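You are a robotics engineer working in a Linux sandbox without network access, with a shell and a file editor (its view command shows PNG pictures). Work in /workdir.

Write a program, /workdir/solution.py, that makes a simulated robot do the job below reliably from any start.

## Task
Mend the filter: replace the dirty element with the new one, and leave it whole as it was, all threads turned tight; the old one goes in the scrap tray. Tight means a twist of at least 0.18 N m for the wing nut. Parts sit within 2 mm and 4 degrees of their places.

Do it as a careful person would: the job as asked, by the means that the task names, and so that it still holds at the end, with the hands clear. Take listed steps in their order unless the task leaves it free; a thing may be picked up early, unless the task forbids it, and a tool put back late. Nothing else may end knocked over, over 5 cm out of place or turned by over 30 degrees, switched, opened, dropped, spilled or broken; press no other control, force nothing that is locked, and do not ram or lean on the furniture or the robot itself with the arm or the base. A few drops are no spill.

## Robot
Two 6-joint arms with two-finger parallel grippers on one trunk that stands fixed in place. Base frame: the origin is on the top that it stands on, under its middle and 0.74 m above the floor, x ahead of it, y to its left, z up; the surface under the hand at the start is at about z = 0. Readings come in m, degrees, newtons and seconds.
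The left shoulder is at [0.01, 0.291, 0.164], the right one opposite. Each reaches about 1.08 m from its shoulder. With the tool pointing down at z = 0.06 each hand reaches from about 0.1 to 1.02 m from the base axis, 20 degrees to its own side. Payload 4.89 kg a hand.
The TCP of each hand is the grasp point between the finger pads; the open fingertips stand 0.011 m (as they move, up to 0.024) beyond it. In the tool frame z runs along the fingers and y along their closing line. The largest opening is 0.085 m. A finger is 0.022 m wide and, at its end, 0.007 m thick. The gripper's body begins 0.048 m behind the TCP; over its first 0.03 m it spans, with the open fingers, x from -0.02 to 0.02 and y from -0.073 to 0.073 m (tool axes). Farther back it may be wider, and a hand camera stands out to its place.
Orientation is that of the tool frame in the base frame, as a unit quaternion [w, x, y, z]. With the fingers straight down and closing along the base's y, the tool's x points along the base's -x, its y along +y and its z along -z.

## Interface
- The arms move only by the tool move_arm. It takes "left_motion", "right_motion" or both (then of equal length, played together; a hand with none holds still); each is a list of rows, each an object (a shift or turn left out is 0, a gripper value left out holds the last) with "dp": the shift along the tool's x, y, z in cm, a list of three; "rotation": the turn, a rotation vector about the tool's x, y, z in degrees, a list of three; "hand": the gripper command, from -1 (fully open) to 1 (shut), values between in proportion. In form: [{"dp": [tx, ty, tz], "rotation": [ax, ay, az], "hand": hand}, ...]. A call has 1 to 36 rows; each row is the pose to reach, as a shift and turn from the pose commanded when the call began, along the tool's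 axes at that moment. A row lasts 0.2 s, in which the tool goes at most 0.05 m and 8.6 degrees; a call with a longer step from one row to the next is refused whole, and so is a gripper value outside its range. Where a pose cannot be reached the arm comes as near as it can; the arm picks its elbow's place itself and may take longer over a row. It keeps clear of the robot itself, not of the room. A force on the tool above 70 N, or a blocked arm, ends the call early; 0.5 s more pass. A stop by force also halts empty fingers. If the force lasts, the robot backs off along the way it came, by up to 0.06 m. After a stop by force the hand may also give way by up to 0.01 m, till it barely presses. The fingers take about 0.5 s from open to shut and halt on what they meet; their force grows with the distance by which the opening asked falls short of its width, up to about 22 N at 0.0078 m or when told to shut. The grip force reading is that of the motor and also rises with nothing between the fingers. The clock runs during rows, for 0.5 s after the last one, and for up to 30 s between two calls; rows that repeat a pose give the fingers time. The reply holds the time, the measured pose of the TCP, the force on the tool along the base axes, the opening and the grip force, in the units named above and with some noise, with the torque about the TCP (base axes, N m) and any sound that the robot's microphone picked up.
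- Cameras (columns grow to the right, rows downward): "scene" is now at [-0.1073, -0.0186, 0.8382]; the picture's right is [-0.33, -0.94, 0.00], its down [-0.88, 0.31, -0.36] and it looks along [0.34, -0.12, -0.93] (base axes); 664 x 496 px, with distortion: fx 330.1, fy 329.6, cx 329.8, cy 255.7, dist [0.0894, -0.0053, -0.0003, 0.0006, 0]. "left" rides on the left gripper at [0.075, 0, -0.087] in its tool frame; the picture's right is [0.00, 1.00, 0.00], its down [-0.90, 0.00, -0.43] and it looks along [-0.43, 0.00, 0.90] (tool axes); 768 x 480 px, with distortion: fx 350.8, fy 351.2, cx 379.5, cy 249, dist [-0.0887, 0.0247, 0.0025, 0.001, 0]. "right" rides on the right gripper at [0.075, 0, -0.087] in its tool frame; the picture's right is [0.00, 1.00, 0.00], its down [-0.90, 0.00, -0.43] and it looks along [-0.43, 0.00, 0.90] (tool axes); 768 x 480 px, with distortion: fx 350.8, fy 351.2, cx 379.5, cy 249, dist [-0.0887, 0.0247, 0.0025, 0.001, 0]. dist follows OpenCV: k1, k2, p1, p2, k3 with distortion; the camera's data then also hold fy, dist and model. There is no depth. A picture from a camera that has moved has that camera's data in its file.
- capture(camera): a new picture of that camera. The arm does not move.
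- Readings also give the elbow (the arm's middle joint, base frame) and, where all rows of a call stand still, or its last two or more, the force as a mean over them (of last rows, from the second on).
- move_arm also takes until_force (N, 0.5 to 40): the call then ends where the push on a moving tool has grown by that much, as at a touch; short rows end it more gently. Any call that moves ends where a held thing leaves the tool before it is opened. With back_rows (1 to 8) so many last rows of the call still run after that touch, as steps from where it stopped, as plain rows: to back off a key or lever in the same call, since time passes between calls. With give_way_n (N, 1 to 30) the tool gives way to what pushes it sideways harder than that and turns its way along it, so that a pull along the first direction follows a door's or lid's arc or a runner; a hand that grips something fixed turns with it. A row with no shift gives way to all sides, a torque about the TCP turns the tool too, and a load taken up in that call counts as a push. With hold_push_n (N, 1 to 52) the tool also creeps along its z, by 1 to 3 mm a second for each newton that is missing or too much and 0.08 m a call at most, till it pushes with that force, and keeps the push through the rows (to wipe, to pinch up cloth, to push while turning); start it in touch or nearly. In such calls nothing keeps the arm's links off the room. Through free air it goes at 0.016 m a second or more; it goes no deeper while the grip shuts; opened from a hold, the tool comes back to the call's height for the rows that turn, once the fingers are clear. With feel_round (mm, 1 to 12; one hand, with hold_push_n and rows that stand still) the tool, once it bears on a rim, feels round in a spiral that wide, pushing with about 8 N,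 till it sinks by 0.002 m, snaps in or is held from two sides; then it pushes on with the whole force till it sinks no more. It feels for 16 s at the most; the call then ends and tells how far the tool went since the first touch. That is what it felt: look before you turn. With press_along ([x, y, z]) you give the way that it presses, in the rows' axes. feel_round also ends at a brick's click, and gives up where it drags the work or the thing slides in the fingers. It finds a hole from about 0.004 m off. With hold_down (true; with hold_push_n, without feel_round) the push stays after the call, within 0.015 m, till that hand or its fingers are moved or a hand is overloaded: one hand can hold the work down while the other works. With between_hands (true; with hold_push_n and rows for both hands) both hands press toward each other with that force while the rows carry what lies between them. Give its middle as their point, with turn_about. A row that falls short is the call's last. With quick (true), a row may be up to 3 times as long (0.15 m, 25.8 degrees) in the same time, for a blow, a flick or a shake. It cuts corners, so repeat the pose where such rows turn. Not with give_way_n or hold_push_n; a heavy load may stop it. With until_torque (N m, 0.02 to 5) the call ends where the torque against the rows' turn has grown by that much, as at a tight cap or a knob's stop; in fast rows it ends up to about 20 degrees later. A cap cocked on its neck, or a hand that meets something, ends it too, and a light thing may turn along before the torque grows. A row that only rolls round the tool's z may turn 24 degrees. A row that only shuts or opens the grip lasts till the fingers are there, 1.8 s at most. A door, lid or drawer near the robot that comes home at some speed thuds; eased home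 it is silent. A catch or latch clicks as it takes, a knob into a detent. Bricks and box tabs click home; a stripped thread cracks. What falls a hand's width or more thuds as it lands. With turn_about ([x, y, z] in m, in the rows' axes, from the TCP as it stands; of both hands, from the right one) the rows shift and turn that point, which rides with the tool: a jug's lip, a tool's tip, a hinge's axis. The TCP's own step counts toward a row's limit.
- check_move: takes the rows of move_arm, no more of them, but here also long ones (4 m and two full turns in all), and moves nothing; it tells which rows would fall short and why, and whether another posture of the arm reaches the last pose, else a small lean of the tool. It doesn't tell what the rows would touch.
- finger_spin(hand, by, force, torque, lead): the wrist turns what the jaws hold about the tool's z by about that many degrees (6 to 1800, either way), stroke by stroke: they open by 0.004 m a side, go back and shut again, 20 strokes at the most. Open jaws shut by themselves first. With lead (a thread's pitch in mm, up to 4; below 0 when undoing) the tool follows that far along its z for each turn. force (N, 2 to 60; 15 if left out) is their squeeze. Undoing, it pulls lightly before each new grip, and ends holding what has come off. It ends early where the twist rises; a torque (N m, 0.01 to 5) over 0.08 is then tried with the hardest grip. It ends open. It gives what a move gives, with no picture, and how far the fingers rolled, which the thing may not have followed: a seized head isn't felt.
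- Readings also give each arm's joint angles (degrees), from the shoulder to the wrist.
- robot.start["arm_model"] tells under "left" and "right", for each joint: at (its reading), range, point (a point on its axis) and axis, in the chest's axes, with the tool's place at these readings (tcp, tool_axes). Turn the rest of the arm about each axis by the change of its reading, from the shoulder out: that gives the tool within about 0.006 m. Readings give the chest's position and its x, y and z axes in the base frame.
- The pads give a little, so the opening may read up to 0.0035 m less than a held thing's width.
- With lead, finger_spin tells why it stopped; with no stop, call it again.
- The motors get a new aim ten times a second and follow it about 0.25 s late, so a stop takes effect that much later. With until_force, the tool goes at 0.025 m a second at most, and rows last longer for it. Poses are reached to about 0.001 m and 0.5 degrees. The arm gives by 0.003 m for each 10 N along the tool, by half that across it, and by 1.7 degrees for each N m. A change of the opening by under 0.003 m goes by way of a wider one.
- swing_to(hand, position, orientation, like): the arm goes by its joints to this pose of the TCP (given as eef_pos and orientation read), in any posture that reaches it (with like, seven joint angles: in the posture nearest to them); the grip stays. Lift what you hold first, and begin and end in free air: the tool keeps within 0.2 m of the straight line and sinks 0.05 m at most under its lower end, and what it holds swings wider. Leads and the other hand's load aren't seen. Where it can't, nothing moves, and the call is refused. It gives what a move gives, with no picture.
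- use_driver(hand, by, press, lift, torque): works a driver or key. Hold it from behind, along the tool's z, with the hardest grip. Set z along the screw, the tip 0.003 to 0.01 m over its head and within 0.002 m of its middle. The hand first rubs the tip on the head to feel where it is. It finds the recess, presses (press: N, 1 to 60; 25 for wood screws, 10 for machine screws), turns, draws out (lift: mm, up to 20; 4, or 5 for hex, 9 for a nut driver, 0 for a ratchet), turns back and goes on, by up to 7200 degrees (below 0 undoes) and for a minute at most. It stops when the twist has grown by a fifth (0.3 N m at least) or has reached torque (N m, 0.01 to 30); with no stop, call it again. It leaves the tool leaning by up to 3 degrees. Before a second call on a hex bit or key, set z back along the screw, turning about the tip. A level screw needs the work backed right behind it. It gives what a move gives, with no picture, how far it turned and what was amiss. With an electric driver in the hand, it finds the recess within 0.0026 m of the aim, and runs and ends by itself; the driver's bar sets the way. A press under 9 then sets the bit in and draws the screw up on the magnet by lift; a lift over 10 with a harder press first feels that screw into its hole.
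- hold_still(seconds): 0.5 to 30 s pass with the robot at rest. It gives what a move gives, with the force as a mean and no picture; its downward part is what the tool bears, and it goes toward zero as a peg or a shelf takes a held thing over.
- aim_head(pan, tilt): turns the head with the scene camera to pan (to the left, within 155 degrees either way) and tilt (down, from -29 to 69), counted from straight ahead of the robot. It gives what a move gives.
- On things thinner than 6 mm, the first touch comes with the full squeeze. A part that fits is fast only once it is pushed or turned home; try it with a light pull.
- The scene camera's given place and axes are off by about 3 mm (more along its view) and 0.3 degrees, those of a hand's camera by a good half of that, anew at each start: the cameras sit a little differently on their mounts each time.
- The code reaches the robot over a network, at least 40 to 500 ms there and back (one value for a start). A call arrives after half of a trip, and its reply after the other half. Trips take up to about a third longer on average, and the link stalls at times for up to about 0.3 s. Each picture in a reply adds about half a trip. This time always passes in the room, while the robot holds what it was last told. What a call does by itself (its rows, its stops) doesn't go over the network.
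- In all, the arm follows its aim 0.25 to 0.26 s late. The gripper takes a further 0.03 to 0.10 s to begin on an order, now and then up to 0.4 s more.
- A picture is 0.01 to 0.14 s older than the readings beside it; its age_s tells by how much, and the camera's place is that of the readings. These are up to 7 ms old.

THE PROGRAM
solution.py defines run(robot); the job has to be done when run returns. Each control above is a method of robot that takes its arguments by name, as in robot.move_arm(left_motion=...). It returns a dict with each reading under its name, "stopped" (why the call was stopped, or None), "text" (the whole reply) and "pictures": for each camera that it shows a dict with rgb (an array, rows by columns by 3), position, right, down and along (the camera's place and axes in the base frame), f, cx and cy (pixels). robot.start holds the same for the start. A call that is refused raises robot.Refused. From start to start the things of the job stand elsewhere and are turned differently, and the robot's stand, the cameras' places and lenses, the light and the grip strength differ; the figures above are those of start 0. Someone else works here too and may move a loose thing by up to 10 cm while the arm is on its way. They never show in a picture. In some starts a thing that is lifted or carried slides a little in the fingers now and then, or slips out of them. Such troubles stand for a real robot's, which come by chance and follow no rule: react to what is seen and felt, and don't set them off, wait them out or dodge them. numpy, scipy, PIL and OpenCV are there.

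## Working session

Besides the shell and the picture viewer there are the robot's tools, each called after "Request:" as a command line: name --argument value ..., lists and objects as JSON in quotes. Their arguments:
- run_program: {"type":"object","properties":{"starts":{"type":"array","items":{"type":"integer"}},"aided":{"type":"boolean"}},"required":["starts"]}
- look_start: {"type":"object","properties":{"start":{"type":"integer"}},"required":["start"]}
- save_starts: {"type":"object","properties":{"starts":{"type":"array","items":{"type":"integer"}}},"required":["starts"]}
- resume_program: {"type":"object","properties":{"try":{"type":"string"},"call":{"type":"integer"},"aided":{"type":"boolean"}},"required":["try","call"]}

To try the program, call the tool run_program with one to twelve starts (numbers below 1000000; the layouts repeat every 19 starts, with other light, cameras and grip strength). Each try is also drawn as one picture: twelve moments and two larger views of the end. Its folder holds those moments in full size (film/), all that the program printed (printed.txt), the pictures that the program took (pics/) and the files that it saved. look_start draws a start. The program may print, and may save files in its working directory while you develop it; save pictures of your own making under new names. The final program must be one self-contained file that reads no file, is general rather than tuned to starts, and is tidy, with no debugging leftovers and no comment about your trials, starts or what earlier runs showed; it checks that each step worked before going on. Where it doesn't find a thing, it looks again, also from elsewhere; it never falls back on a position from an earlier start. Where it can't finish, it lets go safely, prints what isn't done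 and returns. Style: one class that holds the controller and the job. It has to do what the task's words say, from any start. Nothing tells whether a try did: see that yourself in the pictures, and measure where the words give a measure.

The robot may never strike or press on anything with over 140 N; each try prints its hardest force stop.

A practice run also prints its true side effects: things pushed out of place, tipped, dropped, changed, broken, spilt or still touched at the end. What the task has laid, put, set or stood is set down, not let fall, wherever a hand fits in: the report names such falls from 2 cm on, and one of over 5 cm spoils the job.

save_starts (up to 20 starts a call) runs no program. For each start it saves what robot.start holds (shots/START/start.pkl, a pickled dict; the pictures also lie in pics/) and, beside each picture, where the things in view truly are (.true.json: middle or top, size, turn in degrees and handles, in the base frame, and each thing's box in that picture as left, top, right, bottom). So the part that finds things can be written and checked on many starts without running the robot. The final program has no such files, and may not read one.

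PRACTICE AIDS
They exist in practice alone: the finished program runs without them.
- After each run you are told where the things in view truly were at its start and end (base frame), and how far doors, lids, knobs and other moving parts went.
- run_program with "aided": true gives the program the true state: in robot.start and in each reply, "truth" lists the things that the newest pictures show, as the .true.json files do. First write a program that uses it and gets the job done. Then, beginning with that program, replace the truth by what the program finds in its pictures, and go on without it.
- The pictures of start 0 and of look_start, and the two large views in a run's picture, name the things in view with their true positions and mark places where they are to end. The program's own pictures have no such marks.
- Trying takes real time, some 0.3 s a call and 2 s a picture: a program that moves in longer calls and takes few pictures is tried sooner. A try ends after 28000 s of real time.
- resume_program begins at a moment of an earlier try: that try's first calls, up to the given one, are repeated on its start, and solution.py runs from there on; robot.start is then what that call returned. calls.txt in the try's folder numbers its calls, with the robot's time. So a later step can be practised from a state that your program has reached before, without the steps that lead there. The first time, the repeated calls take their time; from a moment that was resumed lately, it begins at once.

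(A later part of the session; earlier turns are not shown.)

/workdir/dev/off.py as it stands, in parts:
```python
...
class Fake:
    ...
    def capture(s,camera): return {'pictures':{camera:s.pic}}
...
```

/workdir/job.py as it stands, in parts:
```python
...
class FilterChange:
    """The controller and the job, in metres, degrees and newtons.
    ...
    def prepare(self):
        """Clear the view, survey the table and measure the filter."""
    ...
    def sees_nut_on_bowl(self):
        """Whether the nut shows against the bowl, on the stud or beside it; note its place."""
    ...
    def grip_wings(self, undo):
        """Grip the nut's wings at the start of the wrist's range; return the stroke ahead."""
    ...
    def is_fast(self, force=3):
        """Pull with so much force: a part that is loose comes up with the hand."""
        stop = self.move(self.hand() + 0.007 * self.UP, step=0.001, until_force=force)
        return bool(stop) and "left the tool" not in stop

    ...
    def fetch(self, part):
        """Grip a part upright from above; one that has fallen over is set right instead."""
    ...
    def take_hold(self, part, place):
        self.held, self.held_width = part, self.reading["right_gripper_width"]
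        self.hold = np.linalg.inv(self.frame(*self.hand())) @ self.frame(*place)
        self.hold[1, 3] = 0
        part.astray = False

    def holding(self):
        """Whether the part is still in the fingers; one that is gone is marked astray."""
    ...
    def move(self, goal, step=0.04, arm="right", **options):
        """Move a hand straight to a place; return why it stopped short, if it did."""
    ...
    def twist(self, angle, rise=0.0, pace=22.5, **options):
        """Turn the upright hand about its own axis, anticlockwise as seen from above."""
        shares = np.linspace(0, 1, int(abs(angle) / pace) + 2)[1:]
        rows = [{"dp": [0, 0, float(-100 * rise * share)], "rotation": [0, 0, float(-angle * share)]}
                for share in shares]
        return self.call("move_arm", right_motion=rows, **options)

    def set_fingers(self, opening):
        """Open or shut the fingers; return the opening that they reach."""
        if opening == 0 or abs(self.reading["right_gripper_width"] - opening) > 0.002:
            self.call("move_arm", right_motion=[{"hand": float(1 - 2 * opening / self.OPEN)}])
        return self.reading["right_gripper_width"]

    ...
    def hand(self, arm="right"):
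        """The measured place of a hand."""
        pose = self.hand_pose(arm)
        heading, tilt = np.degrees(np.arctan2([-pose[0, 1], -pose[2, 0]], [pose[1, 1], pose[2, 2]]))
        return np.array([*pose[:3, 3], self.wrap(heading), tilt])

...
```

```bash
cd /workdir && grep -n "" runs/020_start14/log.txt | sed -n 1,400p | grep -v "PIC\|fit " | cut -c1-190 | sed -n 20,190p
```

```text
37:  < best_heading (0.9893,[0.1857 0.0010 0.0030 0 0])
38: < measure_filter None
39:< prepare None
40:> bring wing nut g
41: > fetch wing nut
42:  > sees_nut_on_bowl 
43:   . #20 move t32.6 [0.1862 -0.0639 0.1448 -90 -0] w0.0851 f0 F[-0.2, -1.0, -0.5] Tz-0.01   
45:   > best_heading wing nut [0.1857 0.0010 0.1012 0 0] <obj> <arr>
46:   < best_heading (0.9051,[0.1857 0.0010 0.1012 0 0])
47:  < sees_nut_on_bowl True
48:  > unscrew 
49:   . #22 move t33.9 [0.1861 -0.0638 0.1447 -90 -0] w0.0551 f0 F[-0.3, 0.7, 0.3] Tz0.03   
50:   . #23 move t37.1 [0.1859 -0.0295 0.1442 4 -0] w0.0551 f0 F[0.1, 0.4, 0.4] Tz-0.01   
51:   . #24 move t40.0 [0.1854 0.0009 0.1457 90 -0] w0.0551 f0 F[-0.5, -0.9, 0.4] Tz0.05   
52:   . #25 move t41.0 [0.1852 0.0010 0.1432 90 -0] w0.0551 f0 F[0.0, -0.7, 0.8] Tz0.00   
53:   . #26 move t43.0 [0.1856 0.0007 0.1269 90 0] w0.0551 f0 F[0.3, -0.7, 0.3] Tz0.00 {'until_force': 5}  
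54:   . #27 move t44.3 [0.1851 0.0007 0.1265 90 0] w0.0043 f25 F[-3.2, 1.2, 0.3] Tz-0.06   
55:   . #28 move t45.2 [0.1847 0.0006 0.1266 130 -0] w0.0043 f26 F[-4.2, -1.4, 0.9] Tz-0.05   
56:   . #29 move t46.2 [0.1847 0.0005 0.1266 130 0] w0.0043 f26 F[0.0, 1.2, -0.6] Tz-0.05 {'until_force': 3} stopped in row 2 (right hand): the force on the tool changed by as much as was as
57:   . #30 move t47.8 [0.1857 0.0006 0.1264 130 0] w0.0552 f0 F[-0.6, 0.0, 0.0] Tz0.00   
58:   . #31 move t50.2 [0.1862 0.0005 0.1262 -50 -0] w0.0552 f0 F[0.2, -0.2, -1.2] Tz0.01   
59:   . #32 move t51.2 [0.1853 0.0010 0.1278 -50 0] w0.0552 f0 F[-0.2, 0.0, 0.2] Tz0.01   
60:   . #33 move t52.5 [0.1847 0.0004 0.1275 -50 0] w0.0038 f26 F[-2.6, -2.4, 0.3] Tz0.00   
61:   . #34 move t54.9 [0.1854 -0.0003 0.1282 130 0] w0.0038 f26 F[-0.5, -7.3, 1.0] Tz-0.04   
62:   . #35 move t56.1 [0.1854 -0.0003 0.1282 130 -0] w0.0038 f25 F[-0.4, -4.7, 0.5] Tz-0.04 {'until_force': 3} stopped in row 3 (right hand): the force on the tool changed by as much as was
63:   . #36 move t57.7 [0.1854 -0.0002 0.1283 130 -0] w0.0551 f0 F[-0.4, -0.3, 0.4] Tz0.04   
64:   . #37 move t60.1 [0.1852 0.0007 0.1287 -50 0] w0.0551 f0 F[0.0, 0.0, 0.2] Tz-0.01   
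65:   . #38 move t61.0 [0.1855 0.0005 0.1284 -50 0] w0.0551 f0 F[-0.7, 0.0, -0.2] Tz0.01   
66:   . #39 move t62.2 [0.1851 0.0002 0.1282 -50 -0] w0.0040 f26 F[-2.6, -2.6, -0.8] Tz0.02   
67:   . #40 move t64.4 [0.1851 0.0002 0.1288 130 0] w0.0040 f26 F[-0.6, -2.8, 1.3] Tz-0.07   
68:   . #41 move t65.6 [0.1851 0.0002 0.1288 130 0] w0.0040 f25 F[-0.1, -3.9, 1.2] Tz0.01 {'until_force': 3} stopped in row 3 (right hand): the force on the tool changed by as much as was as
69:   . #42 move t67.2 [0.1851 0.0002 0.1288 130 0] w0.0556 f0 F[0.7, 0.1, 0.0] Tz0.01   
70:   . #43 move t69.5 [0.1861 0.0008 0.1291 -50 0] w0.0556 f0 F[0.0, 0.2, -0.5] Tz0.00   
71:   . #44 move t70.5 [0.1848 0.0007 0.1292 -49 0] w0.0556 f0 F[-0.6, 0.2, -0.5] Tz0.01   
72:   . #45 move t71.7 [0.1845 0.0004 0.1287 -49 0] w0.0038 f25 F[-1.0, -0.2, 0.2] Tz0.00   
73:   . #46 move t73.9 [0.1854 -0.0004 0.1291 130 0] w0.0038 f26 F[-1.1, -4.1, -0.2] Tz-0.04   
74:   . #47 move t74.8 [0.1854 -0.0004 0.1291 130 0] w0.0038 f25 F[0.0, -0.4, 0.2] Tz0.03 {'until_force': 3} stopped in row 2 (right hand): the force on the tool changed by as much as was as
75:   . #48 move t76.0 [0.1848 0.0005 0.1292 130 0] w0.0553 f0 F[0.4, -0.2, 0.1] Tz0.02   
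76:   . #49 move t78.2 [0.1853 -0.0003 0.1291 -49 -0] w0.0553 f0 F[0.8, 0.2, -0.9] Tz0.00   
77:   . #50 move t79.4 [0.1852 -0.0001 0.1291 -49 -0] w0.0040 f25 F[0.0, 0.1, -0.1] Tz-0.01   
78:   . #51 move t81.6 [0.1847 0.0003 0.1296 130 -0] w0.0040 f25 F[0.5, -0.2, 0.9] Tz0.00   
79:   . #52 move t82.7 [0.1848 0.0003 0.1296 130 0] w0.0040 f25 F[-0.7, 0.1, 0.1] Tz-0.01 {'until_force': 3} stopped in row 2 (right hand): the force on the tool changed by as much as was as
80:   . #53 move t84.3 [0.1848 0.0003 0.1296 130 0] w0.0553 f0 F[-0.5, 0.0, 0.8] Tz0.00   
81:   . #54 move t86.5 [0.1850 0.0006 0.1296 -50 -0] w0.0553 f0 F[-0.3, 0.6, -0.4] Tz-0.01   
82:   . #55 move t88.1 [0.1848 0.0005 0.1296 -50 -0] w0.0040 f26 F[-1.0, -0.2, -0.3] Tz0.02   
83:   . #56 move t90.2 [0.1851 -0.0000 0.1303 130 -0] w0.0040 f25 F[0.8, 0.8, -0.1] Tz0.00   
84:   . #57 move t91.4 [0.1851 -0.0000 0.1303 130 -0] w0.0040 f25 F[-1.4, -0.3, 0.3] Tz-0.02 {'until_force': 3} stopped in row 3 (right hand): the force on the tool changed by as much as was
85:   . #58 move t92.5 [0.1851 -0.0000 0.1303 130 -0] w0.0551 f0 F[0.6, -0.1, 0.2] Tz0.03   
86:   . #59 move t94.7 [0.1847 0.0001 0.1302 -50 -0] w0.0551 f0 F[0.8, 0.4, -0.5] Tz0.03   
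87:   . #60 move t95.9 [0.1849 0.0003 0.1303 -49 -0] w0.0039 f26 F[0.7, 1.7, 0.1] Tz0.03   
88:   . #61 move t98.1 [0.1851 -0.0003 0.1309 130 0] w0.0039 f26 F[3.8, 0.3, -1.0] Tz-0.03   
89:   . #62 move t99.1 [0.1852 -0.0001 0.1309 130 0] w0.0039 f26 F[0.5, 0.1, -0.2] Tz0.04 {'until_force': 3} stopped in row 3 (right hand): the force on the tool changed by as much as was as
90:   . #63 move t100.3 [0.1847 0.0000 0.1308 130 -0] w0.0551 f0 F[-0.2, 0.0, -0.4] Tz-0.01   
91:   . #64 move t102.7 [0.1854 0.0000 0.1311 -50 0] w0.0551 f0 F[0.7, -0.6, -0.1] Tz-0.02   
92:   . #65 move t103.9 [0.1853 -0.0001 0.1311 -50 0] w0.0040 f26 F[-0.8, -0.1, 0.2] Tz0.00   
93:   . #66 move t106.0 [0.1850 0.0004 0.1318 130 0] w0.0040 f25 F[1.1, 0.7, -1.4] Tz0.05   
94:   . #67 move t107.1 [0.1849 0.0003 0.1318 130 0] w0.0040 f26 F[-0.6, -0.2, -0.5] Tz-0.02 {'until_force': 3} stopped in row 3 (right hand): the force on the tool changed by as much as was
95:   . #68 move t108.3 [0.1850 0.0004 0.1319 130 0] w0.0552 f0 F[-0.4, -0.1, -0.3] Tz-0.03   
96:   . #69 move t110.5 [0.1851 -0.0006 0.1314 -50 -0] w0.0552 f0 F[0.1, -0.5, 0.2] Tz0.02   
97:   . #70 move t111.5 [0.1851 0.0000 0.1325 -50 0] w0.0552 f0 F[0.3, -0.3, 0.4] Tz0.02   
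98:   . #71 move t112.5 [0.1843 0.0003 0.1318 -50 0] w0.0552 f0 F[0.2, -0.6, 0.0] Tz-0.02   
99:   . #72 move t113.6 [0.1845 0.0005 0.1319 -50 0] w0.0038 f25 F[0.9, -0.6, 0.7] Tz-0.02   
100:   . #73 move t115.8 [0.1854 -0.0004 0.1327 130 0] w0.0038 f26 F[1.2, -5.6, 2.0] Tz-0.06   
101:   . #74 move t117.0 [0.1854 -0.0007 0.1327 130 0] w0.0038 f26 F[0.1, -3.1, 0.9] Tz0.04 {'until_force': 3} stopped in row 3 (right hand): the force on the tool changed by as much as was 
102:   . #75 move t118.2 [0.1843 0.0011 0.1325 130 0] w0.0553 f0 F[-0.3, 0.1, 0.5] Tz0.02   
103:   . #76 move t120.4 [0.1852 0.0012 0.1326 -50 -0] w0.0553 f0 F[0.1, 0.5, -0.6] Tz-0.03   
104:   . #77 move t121.4 [0.1840 -0.0004 0.1323 -50 0] w0.0553 f0 F[0.0, -0.4, 0.2] Tz0.01   
105:   . #78 move t122.3 [0.1850 -0.0004 0.1322 -50 -0] w0.0553 f0 F[0.1, 0.9, 1.3] Tz-0.01   
106:   . #79 move t123.5 [0.1851 -0.0003 0.1322 -50 -0] w0.0037 f25 F[0.7, -0.1, -0.1] Tz0.02   
107:   . #80 move t125.7 [0.1849 0.0001 0.1328 130 0] w0.0037 f25 F[1.3, -3.7, 0.0] Tz-0.03   
108:   . #81 move t126.9 [0.1848 0.0001 0.1328 130 0] w0.0037 f25 F[-0.3, -0.2, 0.2] Tz0.00 {'until_force': 3} stopped in row 3 (right hand): the force on the tool changed by as much as was 
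109:   . #82 move t128.1 [0.1852 0.0002 0.1329 130 0] w0.0554 f0 F[-0.7, -0.1, -0.2] Tz0.00   
110:   . #83 move t130.3 [0.1854 0.0003 0.1327 -50 -0] w0.0554 f0 F[0.3, 0.3, -0.1] Tz-0.01   
111:   . #84 move t131.5 [0.1851 0.0000 0.1326 -50 -0] w0.0038 f26 F[-1.5, -1.1, 0.2] Tz0.00   
112:   . #85 move t133.7 [0.1851 -0.0003 0.1332 130 -0] w0.0038 f25 F[0.3, -0.6, -0.3] Tz0.01   
113:   . #86 move t134.7 [0.1851 -0.0003 0.1332 130 -0] w0.0038 f26 F[0.4, -0.3, 0.0] Tz-0.02 {'until_force': 3} stopped in row 2 (right hand): the force on the tool changed by as much as wa
114:   . #87 move t135.8 [0.1851 -0.0002 0.1332 130 0] w0.0549 f0 F[0.4, -1.0, -0.5] Tz-0.03   
115:   . #88 move t138.0 [0.1850 0.0008 0.1333 -50 -0] w0.0549 f0 F[0.1, 0.5, -0.4] Tz-0.01   
116:   . #89 move t139.0 [0.1860 -0.0008 0.1335 -50 0] w0.0549 f0 F[-0.7, 0.3, -1.0] Tz0.00   
117:   . #90 move t140.0 [0.1845 0.0003 0.1334 -50 0] w0.0549 f0 F[0.4, -0.2, 0.0] Tz0.05   
118:   . #91 move t141.1 [0.1846 0.0004 0.1334 -50 0] w0.0041 f26 F[0.5, -0.6, -0.2] Tz0.02   
119:   . #92 move t143.4 [0.1853 -0.0002 0.1344 130 0] w0.0041 f26 F[3.6, -4.1, 0.3] Tz-0.04   
120:   . #93 move t144.5 [0.1853 -0.0002 0.1344 130 0] w0.0041 f26 F[0.2, -1.3, 0.3] Tz0.01 {'until_force': 3} stopped in row 2 (right hand): the force on the tool changed by as much as was 
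121:   . #94 move t145.5 [0.1841 -0.0002 0.1341 130 0] w0.0553 f0 F[0.2, -0.3, 0.4] Tz-0.04   
122:   . #95 move t147.6 [0.1845 0.0003 0.1330 -50 0] w0.0553 f0 F[-0.3, 0.7, 0.5] Tz-0.01   
123:   . #96 move t148.6 [0.1852 0.0000 0.1345 -49 -0] w0.0553 f0 F[-0.3, -0.3, -0.8] Tz0.02   
124:   . #97 move t149.8 [0.1849 -0.0002 0.1344 -49 0] w0.0042 f25 F[-0.9, -2.2, 0.6] Tz0.01   
125:   . #98 move t152.0 [0.1855 0.0003 0.1352 130 0] w0.0042 f25 F[-2.6, 0.2, -0.5] Tz0.01   
126:   . #99 move t154.3 [0.1854 0.0002 0.1426 130 0] w0.0042 f26 F[-0.4, -0.5, 0.4] Tz0.00 {'until_force': 3}  
127:  < unscrew True
128: < fetch True
129: > set_aside wing nut
130:  . #100 move t155.3 [0.1845 0.0003 0.1681 130 0] w0.0000 f24 F[-0.2, 0.3, 0.1] Tz0.00   
131:  LOST wing nut
132: < set_aside False
133: > fetch wing nut
134:  > sees_nut_on_bowl 
135:   . #101 move t156.9 [0.1845 0.0003 0.1681 130 0] w0.0850 f0 F[0.0, 0.0, -0.2] Tz-0.01   
136:   . #103 move t158.3 [0.1394 0.0452 0.1442 135 0] w0.0850 f0 F[0.4, -0.5, 0.0] Tz0.00   
138:   > best_heading wing nut [0.1851 0.0000 0.1092 0 0] <obj> <arr>
139:   < best_heading (0.8322,[0.1851 0.0000 0.1092 42 0])
140:   > best_heading wing nut [0.1991 0.0000 0.1012 0 0] <obj> <arr>
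141:   < best_heading (0.3712,[0.1991 0.0000 0.1012 69 0])
142:   > best_heading wing nut [0.1979 0.0057 0.1012 0 0] <obj> <arr>
143:   < best_heading (0.3808,[0.1979 0.0057 0.1012 123 0])
144:   > best_heading wing nut [0.1945 0.0104 0.1012 0 0] <obj> <arr>
145:   < best_heading (0.3905,[0.1945 0.0104 0.1012 147 0])
146:   > best_heading wing nut [0.1894 0.0133 0.1012 0 0] <obj> <arr>
147:   < best_heading (0.3958,[0.1894 0.0133 0.1012 174 0])
148:   > best_heading wing nut [0.1836 0.0140 0.1012 0 0] <obj> <arr>
149:   < best_heading (0.4731,[0.1836 0.0140 0.1012 30 0])
150:   > best_heading wing nut [0.1781 0.0122 0.1012 0 0] <obj> <arr>
151:   < best_heading (0.5305,[0.1781 0.0122 0.1012 48 0])
152:   > best_heading wing nut [0.1738 0.0083 0.1012 0 0] <obj> <arr>
153:   < best_heading (0.4729,[0.1738 0.0083 0.1012 78 0])
154:   > best_heading wing nut [0.1714 0.0029 0.1012 0 0] <obj> <arr>
155:   < best_heading (0.3426,[0.1714 0.0029 0.1012 99 0])
156:   > best_heading wing nut [0.1714 -0.0029 0.1012 0 0] <obj> <arr>
157:   < best_heading (0.3095,[0.1714 -0.0029 0.1012 117 0])
158:   > best_heading wing nut [0.1738 -0.0082 0.1012 0 0] <obj> <arr>
159:   < best_heading (0.2948,[0.1738 -0.0082 0.1012 120 0])
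160:   > best_heading wing nut [0.1781 -0.0121 0.1012 0 0] <obj> <arr>
161:   < best_heading (0.2913,[0.1781 -0.0121 0.1012 165 0])
162:   > best_heading wing nut [0.1836 -0.0139 0.1012 0 0] <obj> <arr>
163:   < best_heading (0.2952,[0.1836 -0.0139 0.1012 165 0])
164:   > best_heading wing nut [0.1894 -0.0133 0.1012 0 0] <obj> <arr>
165:   < best_heading (0.3996,[0.1894 -0.0133 0.1012 0 0])
166:   > best_heading wing nut [0.1945 -0.0104 0.1012 0 0] <obj> <arr>
167:   < best_heading (0.4853,[0.1945 -0.0104 0.1012 45 0])
168:   > best_heading wing nut [0.1979 -0.0057 0.1012 0 0] <obj> <arr>
169:   < best_heading (0.4538,[0.1979 -0.0057 0.1012 54 0])
170:   > best_heading wing nut [0.2061 0.0000 0.1012 0 0] <obj> <arr>
171:   < best_heading (0.2318,[0.2061 0.0000 0.1012 84 0])
172:   > best_heading wing nut [0.2043 0.0086 0.1012 0 0] <obj> <arr>
173:   < best_heading (0.2374,[0.2043 0.0086 0.1012 117 0])
174:   > best_heading wing nut [0.1992 0.0156 0.1012 0 0] <obj> <arr>
175:   < best_heading (0.2417,[0.1992 0.0156 0.1012 141 0])
176:   > best_heading wing nut [0.1916 0.0200 0.1012 0 0] <obj> <arr>
177:   < best_heading (0.2527,[0.1916 0.0200 0.1012 165 0])
178:   > best_heading wing nut [0.1829 0.0209 0.1012 0 0] <obj> <arr>
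179:   < best_heading (0.3045,[0.1829 0.0209 0.1012 177 0])
180:   > best_heading wing nut [0.1746 0.0182 0.1012 0 0] <obj> <arr>
181:   < best_heading (0.4457,[0.1746 0.0182 0.1012 30 0])
182:   > best_heading wing nut [0.1681 0.0124 0.1012 0 0] <obj> <arr>
183:   < best_heading (0.4243,[0.1681 0.0124 0.1012 69 0])
184:   > best_heading wing nut [0.1646 0.0044 0.1012 0 0] <obj> <arr>
185:   < best_heading (0.2637,[0.1646 0.0044 0.1012 93 0])
186:   > best_heading wing nut [0.1646 -0.0043 0.1012 0 0] <obj> <arr>
187:   < best_heading (0.2445,[0.1646 -0.0043 0.1012 96 0])
188:   > best_heading wing nut [0.1681 -0.0123 0.1012 0 0] <obj> <arr>
189:   < best_heading (0.2275,[0.1681 -0.0123 0.1012 123 0])
190:   > best_heading wing nut [0.1746 -0.0182 0.1012 0 0] <obj> <arr>
191:   < best_heading (0.2169,[0.1746 -0.0182 0.1012 144 0])
192:   > best_heading wing nut [0.1829 -0.0209 0.1012 0 0] <obj> <arr>
193:   < best_heading (0.2162,[0.1829 -0.0209 0.1012 171 0])
194:   > best_heading wing nut [0.1916 -0.0199 0.1012 0 0] <obj> <arr>
195:   < best_heading (0.2686,[0.1916 -0.0199 0.1012 177 0])
196:   > best_heading wing nut [0.1992 -0.0156 0.1012 0 0] <obj> <arr>
197:   < best_heading (0.3813,[0.1992 -0.0156 0.1012 36 0])
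198:   > best_heading wing nut [0.2043 -0.0085 0.1012 0 0] <obj> <arr>
199:   < best_heading (0.3049,[0.2043 -0.0085 0.1012 69 0])
200:  < sees_nut_on_bowl True cpu1.9
201:  > unscrew 
202:   . #105 move t161.2 [0.1394 0.0451 0.1442 135 -0] w0.0552 f0 F[1.0, 0.7, -0.6] Tz0.02   
203:   . #106 move t164.5 [0.2208 0.0222 0.1473 44 0] w0.0552 f0 F[0.4, 0.2, 0.7] Tz0.00   
204:   . #107 move t167.6 [0.1841 0.0010 0.1503 -48 -0] w0.0552 f0 F[0.0, -1.0, 0.0] Tz-0.01   
205:   . #108 move t169.6 [0.1853 0.0011 0.1359 -48 0] w0.0552 f0 F[-0.6, 0.0, -0.1] Tz0.01 {'until_force': 5}  
206:   . #109 move t170.6 [0.1852 -0.0007 0.1349 -48 0] w0.0552 f0 F[0.0, 0.1, 0.0] Tz0.00   
207:   . #110 move t171.6 [0.1853 0.0004 0.1347 -48 -0] w0.0552 f0 F[0.1, -0.8, 0.1] Tz0.01   
208:   . #111 move t172.7 [0.1851 0.0002 0.1347 -48 -0] w0.0041 f26 F[-0.2, -1.1, -0.3] Tz-0.12   
209:   . #112 move t174.5 [0.1908 0.0147 0.1400 56 -2] w0.0001 f23 F[0.7, -0.8, 0.5] Tz-0.03  stopped in row 7 (right hand): the held thing left the tool; the commanded pose is now the measu
```

```bash
cd /workdir && grep -n "" runs/020_start14/log.txt | grep -v "best_heading\|fit " | cut -c1-230 | sed -n '135,260p'
```

```text
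213: > set_aside wing nut
214:  . #114 move t177.9 [0.1912 0.0158 0.1685 56 -2] w0.0001 f24 F[0.5, 1.3, -0.3] Tz-0.01   
215:  LOST wing nut
216: < set_aside False
217: > fetch wing nut
218:  > sees_nut_on_bowl 
219:   . #115 move t179.3 [0.1912 0.0158 0.1685 56 -2] w0.0853 f0 F[0.2, -0.1, -0.3] Tz0.00   
220:   . #117 move t180.7 [0.2159 0.0554 0.1438 60 -0] w0.0853 f0 F[0.0, 0.7, -0.5] Tz0.02   
221:   PIC 8 right new[0.277, 0.167, 0.023] y-150 t0; filter[0.185, 0.0, 0.06] y-90 t0; wing[0.185, 0.0, 0.109] y-56 t0; scrap[0.217, -0.158, 0.013] y-77 t0;
284:  < sees_nut_on_bowl True cpu2.3
285:  > unscrew 
286:   . #119 move t183.9 [0.2158 0.0553 0.1439 60 -0] w0.0552 f0 F[-0.1, -0.3, 0.2] Tz0.01   
287:   . #120 move t186.4 [0.2216 0.0273 0.1486 1 0] w0.0552 f0 F[-0.8, -0.1, 0.1] Tz0.00   
288:   . #121 move t188.8 [0.1848 -0.0005 0.1502 -57 0] w0.0552 f0 F[-0.6, -0.3, 0.8] Tz-0.01   
289:   . #122 move t190.6 [0.1851 -0.0002 0.1352 -57 0] w0.0552 f0 F[-0.5, -0.2, 0.1] Tz0.00 {'until_force': 5}  
290:   . #123 move t191.8 [0.1850 -0.0003 0.1351 -57 0] w0.0039 f25 F[-0.6, -0.5, 0.8] Tz0.01   
291:   . #124 move t193.8 [0.1894 0.0130 0.1383 61 -2] w0.0000 f24 F[0.3, -0.4, 1.1] Tz0.00  stopped in row 8 (right hand): the held thing left the tool; the commanded pose is now the measured one 
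292:   . #125 move t196.1 [0.1892 0.0130 0.1444 62 -2] w0.0000 f24 F[0.3, -0.1, -0.6] Tz0.03 {'until_force': 3}  
293:  < unscrew True
294: < fetch True cpu2.5
295: > set_aside wing nut
296:  . #126 move t197.1 [0.1891 0.0132 0.1696 62 -2] w0.0000 f23 F[0.3, -0.9, 0.2] Tz-0.01   
297:  LOST wing nut
298: < set_aside False
299: > fetch wing nut
300:  > sees_nut_on_bowl 
301:   . #127 move t198.5 [0.1890 0.0132 0.1696 62 -2] w0.0853 f0 F[0.2, 0.3, -0.2] Tz0.00   
302:   . #129 move t199.8 [0.2170 0.0563 0.1448 60 0] w0.0853 f0 F[-0.7, -0.2, 0.6] Tz-0.05   
303:   PIC 9 right new[0.277, 0.167, 0.023] y-150 t0; filter[0.185, 0.0, 0.06] y-90 t0; wing[0.185, 0.0, 0.109] y-56 t0; scrap[0.217, -0.158, 0.013] y-77 t0;
366:  < sees_nut_on_bowl True cpu2.2
367:  > unscrew 
368:   . #131 move t203.0 [0.2170 0.0563 0.1447 60 0] w0.0551 f0 F[0.3, 0.1, 0.3] Tz0.01   
369:   . #132 move t205.5 [0.2210 0.0278 0.1477 1 -0] w0.0551 f0 F[-0.3, -0.8, 0.9] Tz0.02   
370:   . #133 move t207.9 [0.1863 0.0012 0.1513 -57 0] w0.0551 f0 F[0.5, -0.1, -0.8] Tz-0.02   
371:   . #134 move t209.8 [0.1840 -0.0009 0.1340 -57 0] w0.0551 f0 F[0.4, -0.1, -0.1] Tz-0.02 {'until_force': 5}  
372:   . #135 move t210.8 [0.1850 -0.0003 0.1348 -57 -0] w0.0551 f0 F[0.6, 0.9, 0.0] Tz0.03   
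373:   . #136 move t212.4 [0.1850 -0.0002 0.1348 -57 -0] w0.0042 f26 F[0.0, -0.3, 0.4] Tz0.02   
374:   . #137 move t214.4 [0.1888 0.0076 0.1379 62 -1] w0.0002 f23 F[-0.6, 0.1, 0.9] Tz0.00  stopped in row 8 (right hand): the held thing left the tool; the commanded pose is now the measured one 
375:   . #138 move t216.8 [0.1888 0.0081 0.1436 62 -1] w0.0002 f24 F[1.0, 0.3, 0.2] Tz0.01 {'until_force': 3}  
376:  < unscrew True
377: < fetch True cpu2.3
378: > set_aside wing nut
379:  . #139 move t217.8 [0.1888 0.0079 0.1687 62 -1] w0.0002 f23 F[0.4, 0.0, 0.1] Tz0.02   
380:  LOST wing nut
381: < set_aside False
382: > fetch wing nut
383:  > sees_nut_on_bowl 
384:   . #140 move t219.1 [0.1888 0.0079 0.1686 62 -1] w0.0850 f0 F[0.2, -0.3, -0.3] Tz0.02   
385:   . #142 move t220.5 [0.2176 0.0568 0.1430 60 0] w0.0850 f0 F[-0.1, 0.5, -0.7] Tz-0.02   
386:   . #143 move t221.4 [0.2173 0.0552 0.1466 60 -0] w0.0850 f0 F[-0.2, 0.0, 0.7] Tz0.00   
387:   PIC 10 right new[0.277, 0.167, 0.023] y-150 t0; filter[0.185, 0.0, 0.06] y-90 t0; wing[0.185, 0.0, 0.109] y-60 t0; scrap[0.217, -0.158, 0.013] y-77 t0;
450:  < sees_nut_on_bowl True cpu1.9
451:  > unscrew 
452:   . #145 move t224.3 [0.2172 0.0554 0.1467 60 -0] w0.0548 f0 F[-0.3, 0.1, -0.3] Tz0.01   
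453:   . #146 move t228.3 [0.1855 -0.0004 0.1496 -60 0] w0.0548 f0 F[0.2, -0.2, -0.2] Tz0.00   
454:   . #147 move t230.1 [0.1845 0.0006 0.1360 -60 0] w0.0548 f0 F[0.2, 0.6, -0.1] Tz-0.01 {'until_force': 5}  
455:   . #148 move t231.0 [0.1846 0.0005 0.1350 -60 0] w0.0548 f0 F[1.1, 0.2, -0.2] Tz0.00   
456:   . #149 move t232.2 [0.1846 0.0004 0.1350 -60 0] w0.0041 f26 F[0.8, -0.4, -0.4] Tz0.01   
457:   . #150 move t234.2 [0.1898 0.0149 0.1393 59 -2] w0.0001 f22 F[-0.4, 0.7, -0.3] Tz0.03  stopped in row 8 (right hand): the held thing left the tool; the commanded pose is now the measured one 
458:   . #151 move t236.6 [0.1905 0.0148 0.1460 59 -2] w0.0001 f22 F[-0.1, 0.3, -0.7] Tz-0.03 {'until_force': 3}  
459:  < unscrew True
460: < fetch True cpu1.9
461: > set_aside wing nut
462:  . #152 move t237.5 [0.1899 0.0145 0.1683 59 -2] w0.0001 f22 F[-0.4, 0.0, -0.5] Tz0.07   
463:  LOST wing nut
464: < set_aside False
465: > fetch wing nut
466:  > sees_nut_on_bowl 
467:   . #153 move t238.9 [0.1899 0.0145 0.1684 59 -2] w0.0850 f0 F[0.4, -0.5, -0.5] Tz0.03   
468:   . #155 move t240.3 [0.2171 0.0566 0.1450 60 -0] w0.0850 f0 F[0.0, -0.6, 0.6] Tz0.01   
469:   PIC 11 right new[0.277, 0.167, 0.023] y-150 t0; filter[0.185, 0.0, 0.06] y-90 t0; wing[0.185, 0.0, 0.109] y-49 t0; scrap[0.217, -0.158, 0.013] y-77 t0;
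532:  < sees_nut_on_bowl True cpu1.8
533:  > unscrew 
534:   . #157 move t243.1 [0.2171 0.0565 0.1451 60 -0] w0.0554 f0 F[-0.5, -0.2, -0.1] Tz-0.01   
535:   . #158 move t245.4 [0.2212 0.0281 0.1474 6 -0] w0.0554 f0 F[-0.4, -0.2, 0.6] Tz-0.02   
536:   . #159 move t247.6 [0.1848 0.0005 0.1501 -48 -0] w0.0554 f0 F[0.2, -0.2, -0.1] Tz0.06   
537:   . #160 move t249.3 [0.1848 0.0002 0.1358 -48 0] w0.0554 f0 F[-0.5, -0.7, 0.4] Tz0.02 {'until_force': 5}  
538:   . #161 move t250.7 [0.1847 0.0002 0.1357 -48 0] w0.0042 f26 F[-0.4, 0.8, 0.6] Tz-0.15   
539:   . #162 move t252.6 [0.1883 0.0103 0.1386 61 -1] w0.0002 f24 F[-0.2, -0.2, 0.0] Tz0.03  stopped in row 7 (right hand): the held thing left the tool; the commanded pose is now the measured one 
540:   . #163 move t254.9 [0.1879 0.0105 0.1459 62 -1] w0.0002 f23 F[0.3, -0.6, 0.1] Tz0.01 {'until_force': 3}  
541:  < unscrew True
542: < fetch True cpu2.0
543: > set_aside wing nut
544:  . #164 move t255.9 [0.1873 0.0104 0.1684 62 -1] w0.0002 f24 F[-0.3, 0.5, 0.5] Tz0.02   
545:  LOST wing nut
546: < set_aside False
547: > fetch wing nut
548:  > sees_nut_on_bowl 
549:   . #165 move t257.3 [0.1874 0.0105 0.1683 62 -1] w0.0850 f0 F[1.1, 1.0, 0.0] Tz-0.02   
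550:   . #167 move t258.6 [0.2190 0.0574 0.1435 60 -0] w0.0850 f0 F[0.1, 0.0, -0.5] Tz-0.04   
551:   PIC 12 right new[0.277, 0.167, 0.023] y-150 t0; filter[0.185, 0.0, 0.06] y-90 t0; wing[0.185, 0.0, 0.109] y-49 t0; scrap[0.217, -0.158, 0.013] y-77 t0;
614:  < sees_nut_on_bowl True cpu2.1
615:  > unscrew 
616:   . #169 move t261.8 [0.2190 0.0572 0.1436 60 -0] w0.0552 f0 F[-0.1, -0.4, 0.3] Tz-0.01   
617:   . #170 move t264.1 [0.2193 0.0281 0.1481 6 -0] w0.0552 f0 F[-0.1, -0.6, -0.6] Tz0.02   
618:   . #171 move t266.2 [0.1850 0.0011 0.1504 -48 0] w0.0552 f0 F[-0.4, 0.4, -0.8] Tz0.02   
619:   . #172 move t268.2 [0.1851 -0.0016 0.1357 -48 0] w0.0552 f0 F[0.1, 0.4, -0.2] Tz0.03 {'until_force': 5}  
620:   . #173 move t269.2 [0.1849 0.0003 0.1349 -48 0] w0.0552 f0 F[0.4, -0.3, -0.6] Tz0.02   
621:   . #174 move t270.6 [0.1847 0.0002 0.1348 -48 -0] w0.0040 f25 F[-1.1, -1.0, -0.1] Tz-0.22   
622:   . #175 move t272.4 [0.1886 0.0097 0.1379 62 -1] w0.0000 f23 F[0.1, 0.5, 0.7] Tz0.04  stopped in row 7 (right hand): the held thing left the tool; the commanded pose is now the measured one 
623:   . #176 move t274.8 [0.1884 0.0100 0.1449 62 -1] w0.0000 f24 F[-0.1, 0.0, -0.4] Tz-0.03 {'until_force': 3}  
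624:  < unscrew True
625: < fetch True cpu2.2
626: > set_aside wing nut
627:  . #177 move t275.8 [0.1885 0.0101 0.1687 62 -1] w0.0000 f24 F[0.0, 0.6, 0.6] Tz0.02   
628:  LOST wing nut
629: < set_aside False
630: > fetch wing nut
631:  > sees_nut_on_bowl 
632:   . #178 move t277.1 [0.1885 0.0101 0.1687 62 -1] w0.0848 f0 F[0.0, 0.0, 0.7] Tz-0.01   
633:   . #180 move t278.5 [0.2190 0.0545 0.1433 60 0] w0.0848 f0 F[0.2, 0.6, -0.4] Tz0.00   
634:   PIC 13 right new[0.277, 0.167, 0.023] y-150 t0; filter[0.185, 0.0, 0.06] y-90 t0; wing[0.185, 0.0, 0.109] y-56 t0; scrap[0.217, -0.158, 0.013] y-77 t0;
697:  < sees_nut_on_bowl True cpu1.8
698:  > unscrew 
699:   . #182 move t281.3 [0.2190 0.0544 0.1434 60 0] w0.0552 f0 F[-0.2, -0.3, -0.7] Tz0.03   
700:   . #183 move t283.7 [0.2190 0.0289 0.1482 1 -0] w0.0552 f0 F[0.0, -0.6, 0.2] Tz-0.01   
701:   . #184 move t286.1 [0.1857 0.0010 0.1503 -57 0] w0.0552 f0 F[-1.0, 0.1, -0.5] Tz0.00   
702:   . #185 move t288.1 [0.1838 -0.0005 0.1344 -57 0] w0.0552 f0 F[-0.1, -0.5, 1.4] Tz0.01 {'until_force': 5}  
703:   . #186 move t289.0 [0.1856 -0.0005 0.1356 -57 -0] w0.0552 f0 F[0.1, 0.4, 0.4] Tz-0.01   
704:   . #187 move t290.2 [0.1853 -0.0006 0.1355 -57 -0] w0.0039 f25 F[-0.9, -0.1, -0.4] Tz0.04   
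705:   . #188 move t292.2 [0.1882 0.0064 0.1376 61 -1] w0.0000 f23 F[-0.2, 0.3, 0.3] Tz-0.03  stopped in row 8 (right hand): the held thing left the tool; the commanded pose is now the measured one 
706:   . #189 move t292.9 [0.1883 0.0067 0.1375 61 -1] w0.0000 f23 F[-0.3, 0.0, -0.1] Tz0.01 {'until_force': 3} stopped in row 1 (right hand): the force on the tool changed by as much as was asked; the commanded pose now l 
707:   . #190 move t294.1 [0.1883 0.0068 0.1374 61 -1] w0.0553 f0 F[-0.2, -0.2, 0.2] Tz-0.02   
708:   . #191 move t295.2 [0.1849 0.0000 0.1352 61 -0] w0.0553 f0 F[0.1, 0.7, 0.0] Tz0.00   
709:   . #192 move t296.4 [0.1849 0.0001 0.1351 61 -0] w0.0000 f23 F[0.0, -0.6, 0.4] Tz0.03   
710:   . #193 move t297.6 [0.1849 0.0001 0.1351 61 -0] w0.0557 f0 F[0.6, 0.5, -0.3] Tz-0.01   
```

```bash
cd /workdir && for f in runs/0{11,13,14,15,16,17,18,19,20}_start*/log.txt; do n=$(grep -c "> unscrew" $f); if [ "$n" -gt 1 ]; then echo "== $f $n"; awk '/> unscrew/{k++; on=(k>1 && k<4)} on&&/\. #/{print substr($0,1,150)} /< unscrew/{if(on)print; on=0}' $f | tr -s ' ' | grep -v "w0.05" | head -14; fi; done
```

```text
== runs/011_start0/log.txt 2
 . #113 move t202.3 [0.1847 0.0004 0.1359 -49 -0] w0.0045 f19 F[1.4, 3.1, 0.0] Tz-0.38 
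 . #114 move t204.7 [0.1843 0.0004 0.1369 130 -0] w0.0039 f18 F[0.2, 3.0, 0.6] Tz0.01 
 . #115 move t207.3 [0.1847 -0.0003 0.1441 130 0] w0.0039 f19 F[0.2, -0.2, 0.2] Tz0.04 {'until_force': 3} 
 < unscrew True
== runs/011_start10/log.txt 2
 . #114 move t188.5 [0.2350 0.0999 0.1347 -51 -0] w0.0042 f33 F[-1.0, -0.6, -0.1] Tz0.05 
 . #115 move t191.0 [0.2377 0.1016 0.1383 130 0] w0.0042 f33 F[5.5, 5.1, 5.1] Tz-0.04 
 . #116 move t192.2 [0.2375 0.1015 0.1390 130 0] w0.0042 f34 F[2.2, 3.2, -0.7] Tz-0.01 {'until_force': 3} stopped in row 3 (right hand): the force o
 . #121 move t199.8 [0.2348 0.1003 0.1346 -50 0] w0.0040 f33 F[-1.6, -1.7, 0.0] Tz0.01 
 . #122 move t202.1 [0.2364 0.1033 0.1387 130 -0] w0.0000 f27 F[0.6, 5.7, 5.7] Tz0.00 
 . #123 move t203.7 [0.2365 0.1033 0.1394 130 -0] w0.0000 f27 F[0.1, 2.3, 0.5] Tz-0.07 {'until_force': 3} stopped in row 4 (right hand): the force o
 . #128 move t210.8 [0.2345 0.1009 0.1351 -50 -0] w0.0041 f34 F[-3.7, -3.0, 0.0] Tz0.00 
 . #129 move t212.9 [0.2295 0.0874 0.1338 58 3] w0.0000 f28 F[-3.1, -3.2, 1.9] Tz-0.04 stopped in row 7 (right hand): the held thing left the tool;
 . #130 move t214.2 [0.2291 0.0871 0.1338 58 2] w0.0000 f27 F[-2.0, -1.4, 0.3] Tz-0.01 {'until_force': 3} stopped in row 3 (right hand): the force o
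 . #138 move t225.0 [0.2353 0.1009 0.1357 58 -0] w0.0399 f36 F[0.1, 0.1, 0.3] Tz0.01 
 . #142 move t229.8 [0.2354 0.1011 0.1370 58 0] w0.0397 f37 F[-0.1, 0.1, 0.6] Tz0.03 
 . #144 move t232.3 [0.2355 0.1013 0.1368 58 0] w0.0041 f33 F[0.6, -1.4, -0.4] Tz0.01 stopped in row 1 (right hand): the held thing left the tool; 
 . #145 move t233.8 [0.2349 0.1012 0.1372 130 -0] w0.0041 f33 F[-3.5, 0.2, 0.8] Tz-0.01 
 . #146 move t235.5 [0.2347 0.1013 0.1385 130 0] w0.0041 f34 F[-0.5, -1.3, 0.4] Tz0.00 {'until_force': 3} stopped in row 4 (right hand): the force o
== runs/011_start15/log.txt 2
 . #115 move t171.8 [0.2349 0.0998 0.1347 -51 -0] w0.0040 f30 F[0.5, 0.5, -0.3] Tz0.00 
 . #116 move t174.1 [0.2365 0.0977 0.1375 130 0] w0.0040 f30 F[4.5, -4.8, 3.7] Tz0.00 
 . #117 move t175.6 [0.2363 0.0985 0.1383 131 1] w0.0040 f30 F[2.9, -3.0, 2.2] Tz0.01 {'until_force': 3} stopped in row 4 (right hand): the force on
 . #121 move t181.6 [0.2350 0.0992 0.1354 -49 -0] w0.0042 f30 F[1.2, 0.9, 0.1] Tz-0.02 
 . #122 move t183.9 [0.2345 0.1005 0.1356 131 -0] w0.0042 f30 F[-1.7, 2.6, 0.4] Tz-0.01 
 . #123 move t186.2 [0.2351 0.0993 0.1423 130 0] w0.0042 f31 F[0.0, 0.5, -0.6] Tz-0.01 {'until_force': 3} 
 < unscrew True
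== runs/011_start3/log.txt 4
 . #115 move t200.9 [0.2350 0.0998 0.1351 -51 -0] w0.0042 f23 F[1.0, -0.3, -0.5] Tz-0.08 
 . #116 move t203.1 [0.2298 0.0857 0.1329 58 3] w0.0000 f20 F[-2.2, -5.4, 1.1] Tz-0.07 stopped in row 7 (right hand): the held thing left the tool;
 . #117 move t204.6 [0.2291 0.0862 0.1335 59 3] w0.0000 f20 F[-0.5, 0.0, 1.0] Tz0.01 {'until_force': 3} stopped in row 4 (right hand): the force on 
 . #124 move t214.7 [0.2349 0.1001 0.1357 59 -0] w0.0040 f23 F[-0.2, -0.7, 0.0] Tz-0.01 
 . #125 move t216.2 [0.2348 0.0996 0.1358 130 -0] w0.0040 f24 F[-0.6, 1.8, -0.4] Tz-0.04 
 . #126 move t218.8 [0.2348 0.0994 0.1425 130 0] w0.0040 f23 F[-0.8, -0.2, -0.1] Tz0.01 {'until_force': 3} 
 < unscrew True
 . #138 move t238.6 [0.2352 0.0998 0.1351 -51 0] w0.0038 f24 F[1.0, 1.4, 0.0] Tz-0.05 
 . #139 move t240.8 [0.2367 0.1047 0.1376 63 -1] w0.0003 f19 F[-0.6, 0.3, 1.1] Tz0.03 stopped in row 8 (right hand): the held thing left the tool; 
 . #140 move t243.3 [0.2373 0.1054 0.1450 64 -1] w0.0003 f20 F[-0.7, 0.6, -0.7] Tz-0.03 {'until_force': 3} 
 < unscrew True
== runs/020_start14/log.txt 8
 . #111 move t172.7 [0.1851 0.0002 0.1347 -48 -0] w0.0041 f26 F[-0.2, -1.1, -0.3] Tz-0.12 
 . #112 move t174.5 [0.1908 0.0147 0.1400 56 -2] w0.0001 f23 F[0.7, -0.8, 0.5] Tz-0.03 stopped in row 7 (right hand): the held thing left the tool;
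 . #113 move t176.9 [0.1910 0.0149 0.1464 56 -2] w0.0001 f23 F[0.7, 0.6, 0.1] Tz0.02 {'until_force': 3} 
 < unscrew True
 . #123 move t191.8 [0.1850 -0.0003 0.1351 -57 0] w0.0039 f25 F[-0.6, -0.5, 0.8] Tz0.01 
 . #124 move t193.8 [0.1894 0.0130 0.1383 61 -2] w0.0000 f24 F[0.3, -0.4, 1.1] Tz0.00 stopped in row 8 (right hand): the held thing left the tool; 
 . #125 move t196.1 [0.1892 0.0130 0.1444 62 -2] w0.0000 f24 F[0.3, -0.1, -0.6] Tz0.03 {'until_force': 3} 
 < unscrew True
```

```bash
cd /workdir && ls runs/020_start14 | head -30; sed -n 92,116p runs/020_start14/calls.txt | cut -c1-200; grep -n "PIC [67] " runs/020_start14/log.txt
```

```text
calls.txt
film
film.png
log.txt
pics
printed.txt
solution.py
v001.pkl
v002.pkl
v003.pkl
v004.pkl
v005.pkl
v006.pkl
v007.pkl
v008.pkl
v009.pkl
v010.pkl
v011.pkl
v012.pkl
v013.pkl
v014.pkl
v015.pkl
v016.pkl
v017.pkl
v018.pkl
v019.pkl
v020.pkl
v021.pkl
v022.pkl
v023.pkl
92 143.4 s move_arm
93 144.5 s move_arm
94 145.5 s move_arm
95 147.6 s move_arm
96 148.6 s move_arm
97 149.8 s move_arm
98 152.0 s move_arm
99 154.3 s move_arm
100 155.3 s move_arm
101 156.9 s move_arm
102 157.0 s check_move
103 158.3 s move_arm
104 158.3 s capture
105 161.2 s move_arm
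106 164.5 s move_arm
107 167.6 s move_arm
108 169.6 s move_arm
109 170.6 s move_arm
110 171.6 s move_arm
111 172.7 s move_arm
112 174.5 s move_arm
113 176.9 s move_arm
114 177.9 s move_arm
115 179.3 s move_arm
116 179.5 s check_move
44:   PIC 6 right new[0.277, 0.167, 0.023] y-150 t0; filter[0.185, 0.0, 0.06] y-90 t0; wing[0.185, 0.0, 0.101] y-90 t0; scrap[0.217, -0.158, 0.013] y-77 t0;
137:   PIC 7 right new[0.277, 0.167, 0.023] y-150 t0; filter[0.185, 0.0, 0.06] y-90 t0; wing[0.185, 0.0, 0.109] y-50 t0; scrap[0.217, -0.158, 0.013] y-77 t0;
```

```bash
cd /workdir && cat > dev/x2.py <<'EOF'

def run(robot):
    j=FilterChange(robot)
    def p(tag):
        r=j.reading; print(tag,np.round(j.hand(),4),r['right_gripper_width'],r['right_ft_force'],r['right_ft_torque'],(r['stopped'] or '')[:60],r.get('heard') or '')
    p('start')
    for k in range(4):
        j.twist(5); p('tw+5')
    j.twist(-20); p('back')
    print(j.is_fast()); p('pull3')
    for k in range(3):
        j.twist(5); p('tw+5')
    print(j.is_fast(8)); p('pull8')
EOF
cat job.py dev/x2.py > solution.py
```

```text
(no output)
```

Request:
resume_program --try "020_start14" --call 111 --aided true

```text
start 14: the program ran to its end; ended at 183 s after 10 calls; force stops 0; side effects: none; picture: runs/021_start14/film.png
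truly, at the start (base frame, m): new element middle [0.277, 0.167, 0.023], turned -150.0 degrees; filter bowl middle [0.185, 0.0, 0.06], turned -90.0 degrees; wing nut middle [0.185, 0.0, 0.101], turned -90.0 degrees; scrap tray top [0.217, -0.158, 0.004], turned -77.0 degrees; leaflet middle [0.474, -0.085, 0.133], turned -80.0 degrees; scrap tray middle [0.217, -0.158, 0.013], turned -77.0 degrees
truly, at the end (base frame, m): new element middle [0.277, 0.167, 0.023], turned -150.0 degrees; filter bowl middle [0.185, 0.0, 0.06], turned -90.0 degrees; wing nut middle [0.207, 0.149, 0.007], turned -175.0 degrees; scrap tray top [0.217, -0.158, 0.004], turned -77.0 degrees; scrap tray middle [0.217, -0.158, 0.013], turned -77.0 degrees; leaflet middle [0.474, -0.085, 0.133], turned -80.0 degrees
start [ 1.85400e-01  2.00000e-04  1.33600e-01 -4.81577e+01  0.00000e+00] 0.0 [-0.2, 0.0, 1.0] [-0.02, 0.0, 0.02]  
tw+5 [ 1.85400e-01  2.00000e-04  1.32500e-01 -4.31773e+01  0.00000e+00] 0.0 [0.2, -0.1, -1.2] [-0.03, 0.03, -0.02]  
tw+5 [ 1.85400e-01  2.00000e-04  1.32500e-01 -3.84286e+01  0.00000e+00] 0.0 [-0.6, -0.2, -1.3] [0.04, -0.01, 0.02]  
tw+5 [ 1.85300e-01  2.00000e-04  1.33200e-01 -3.28826e+01  0.00000e+00] 0.0 [-0.3, -0.1, 0.8] [0.04, -0.02, -0.02]  
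tw+5 [ 1.85300e-01  2.00000e-04  1.33100e-01 -2.81281e+01  0.00000e+00] 0.0 [0.3, 0.1, -0.4] [-0.01, -0.01, -0.03]  
back [ 1.8530e-01  2.0000e-04  1.3300e-01 -4.8053e+01  0.0000e+00] 0.0 [0.1, 0.4, 0.0] [-0.01, 0.0, 0.0]  
False
pull3 [ 1.8500e-01 -9.0000e-04  1.3970e-01 -4.8053e+01  0.0000e+00] 0.0 [0.4, 0.3, -0.5] [0.03, -0.01, 0.01]  
tw+5 [ 1.84400e-01 -9.00000e-04  1.40200e-01 -4.30707e+01  0.00000e+00] 0.0 [-0.8, 0.2, -0.2] [-0.01, -0.01, 0.02]  
tw+5 [ 1.84500e-01 -9.00000e-04  1.40100e-01 -3.81745e+01  0.00000e+00] 0.0 [-0.4, -0.2, 0.3] [0.0, 0.03, -0.01]  
tw+5 [ 1.84500e-01 -9.00000e-04  1.40100e-01 -3.33546e+01  0.00000e+00] 0.0 [0.0, -0.1, 0.6] [0.0, -0.03, -0.02]  
False
pull8 [ 1.85000e-01 -4.00000e-04  1.47200e-01 -3.33546e+01  0.00000e+00] 0.0 [-0.3, -0.1, -1.1] [-0.01, 0.03, -0.01]
```

```bash
cd /workdir && cat > dev/x2.py <<'EOF'

def run(robot):
    j=FilterChange(robot)
    def p(tag):
        r=j.reading; h=j.hand(); print('  %s [%.4f %.4f %.4f %.0f %.0f] w%.4f'%(tag,*h,r['right_gripper_width']),r['right_ft_force'],r['right_ft_torque'][2],(r['stopped'] or '')[17:60],r.get('heard') or '')
    j.prepare(); j.fetch(j.nut); p('off')
    for k,dz in enumerate([0.0,0.003,0.0,0.006,-0.004,0.002]):
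        if not j.holding(): print('lost')
        else:
            j.move([*j.base.place[:2],0.1425+dz,130,0],step=0.002,until_force=3); p('drop from')
            j.set_fingers(0.055); j.held=None; j.nut.astray=True; j.nut.place[2]=0.109
        if not j.sees_nut_on_bowl(): print('not on bowl'); return
        tr=[o for o in j.robot.capture(camera='right').get('truth',[]) if o['name']=='wing nut']; print(k,j.nut.place,[(o['centre'],o['yaw'],o['tilt']) for o in tr])
        s=j.grip_wings(True); p('grip')
        if k%2:
            for _ in range(3): j.twist(8,until_torque=0.15); p('tw')
        for _ in range(6):
            f=j.is_fast(); p('fast %s'%f)
            if not f: break
            j.twist(20,0.0001,pace=8,until_torque=0.15); p('tw')
        j.take_hold(j.nut, j.hand() + (0, 0, -j.WING_GRIP, 90, 0))
        j.twist(130-j.hand()[3])
EOF
cat job.py dev/x2.py > solution.py
```

```text
(no output)
```

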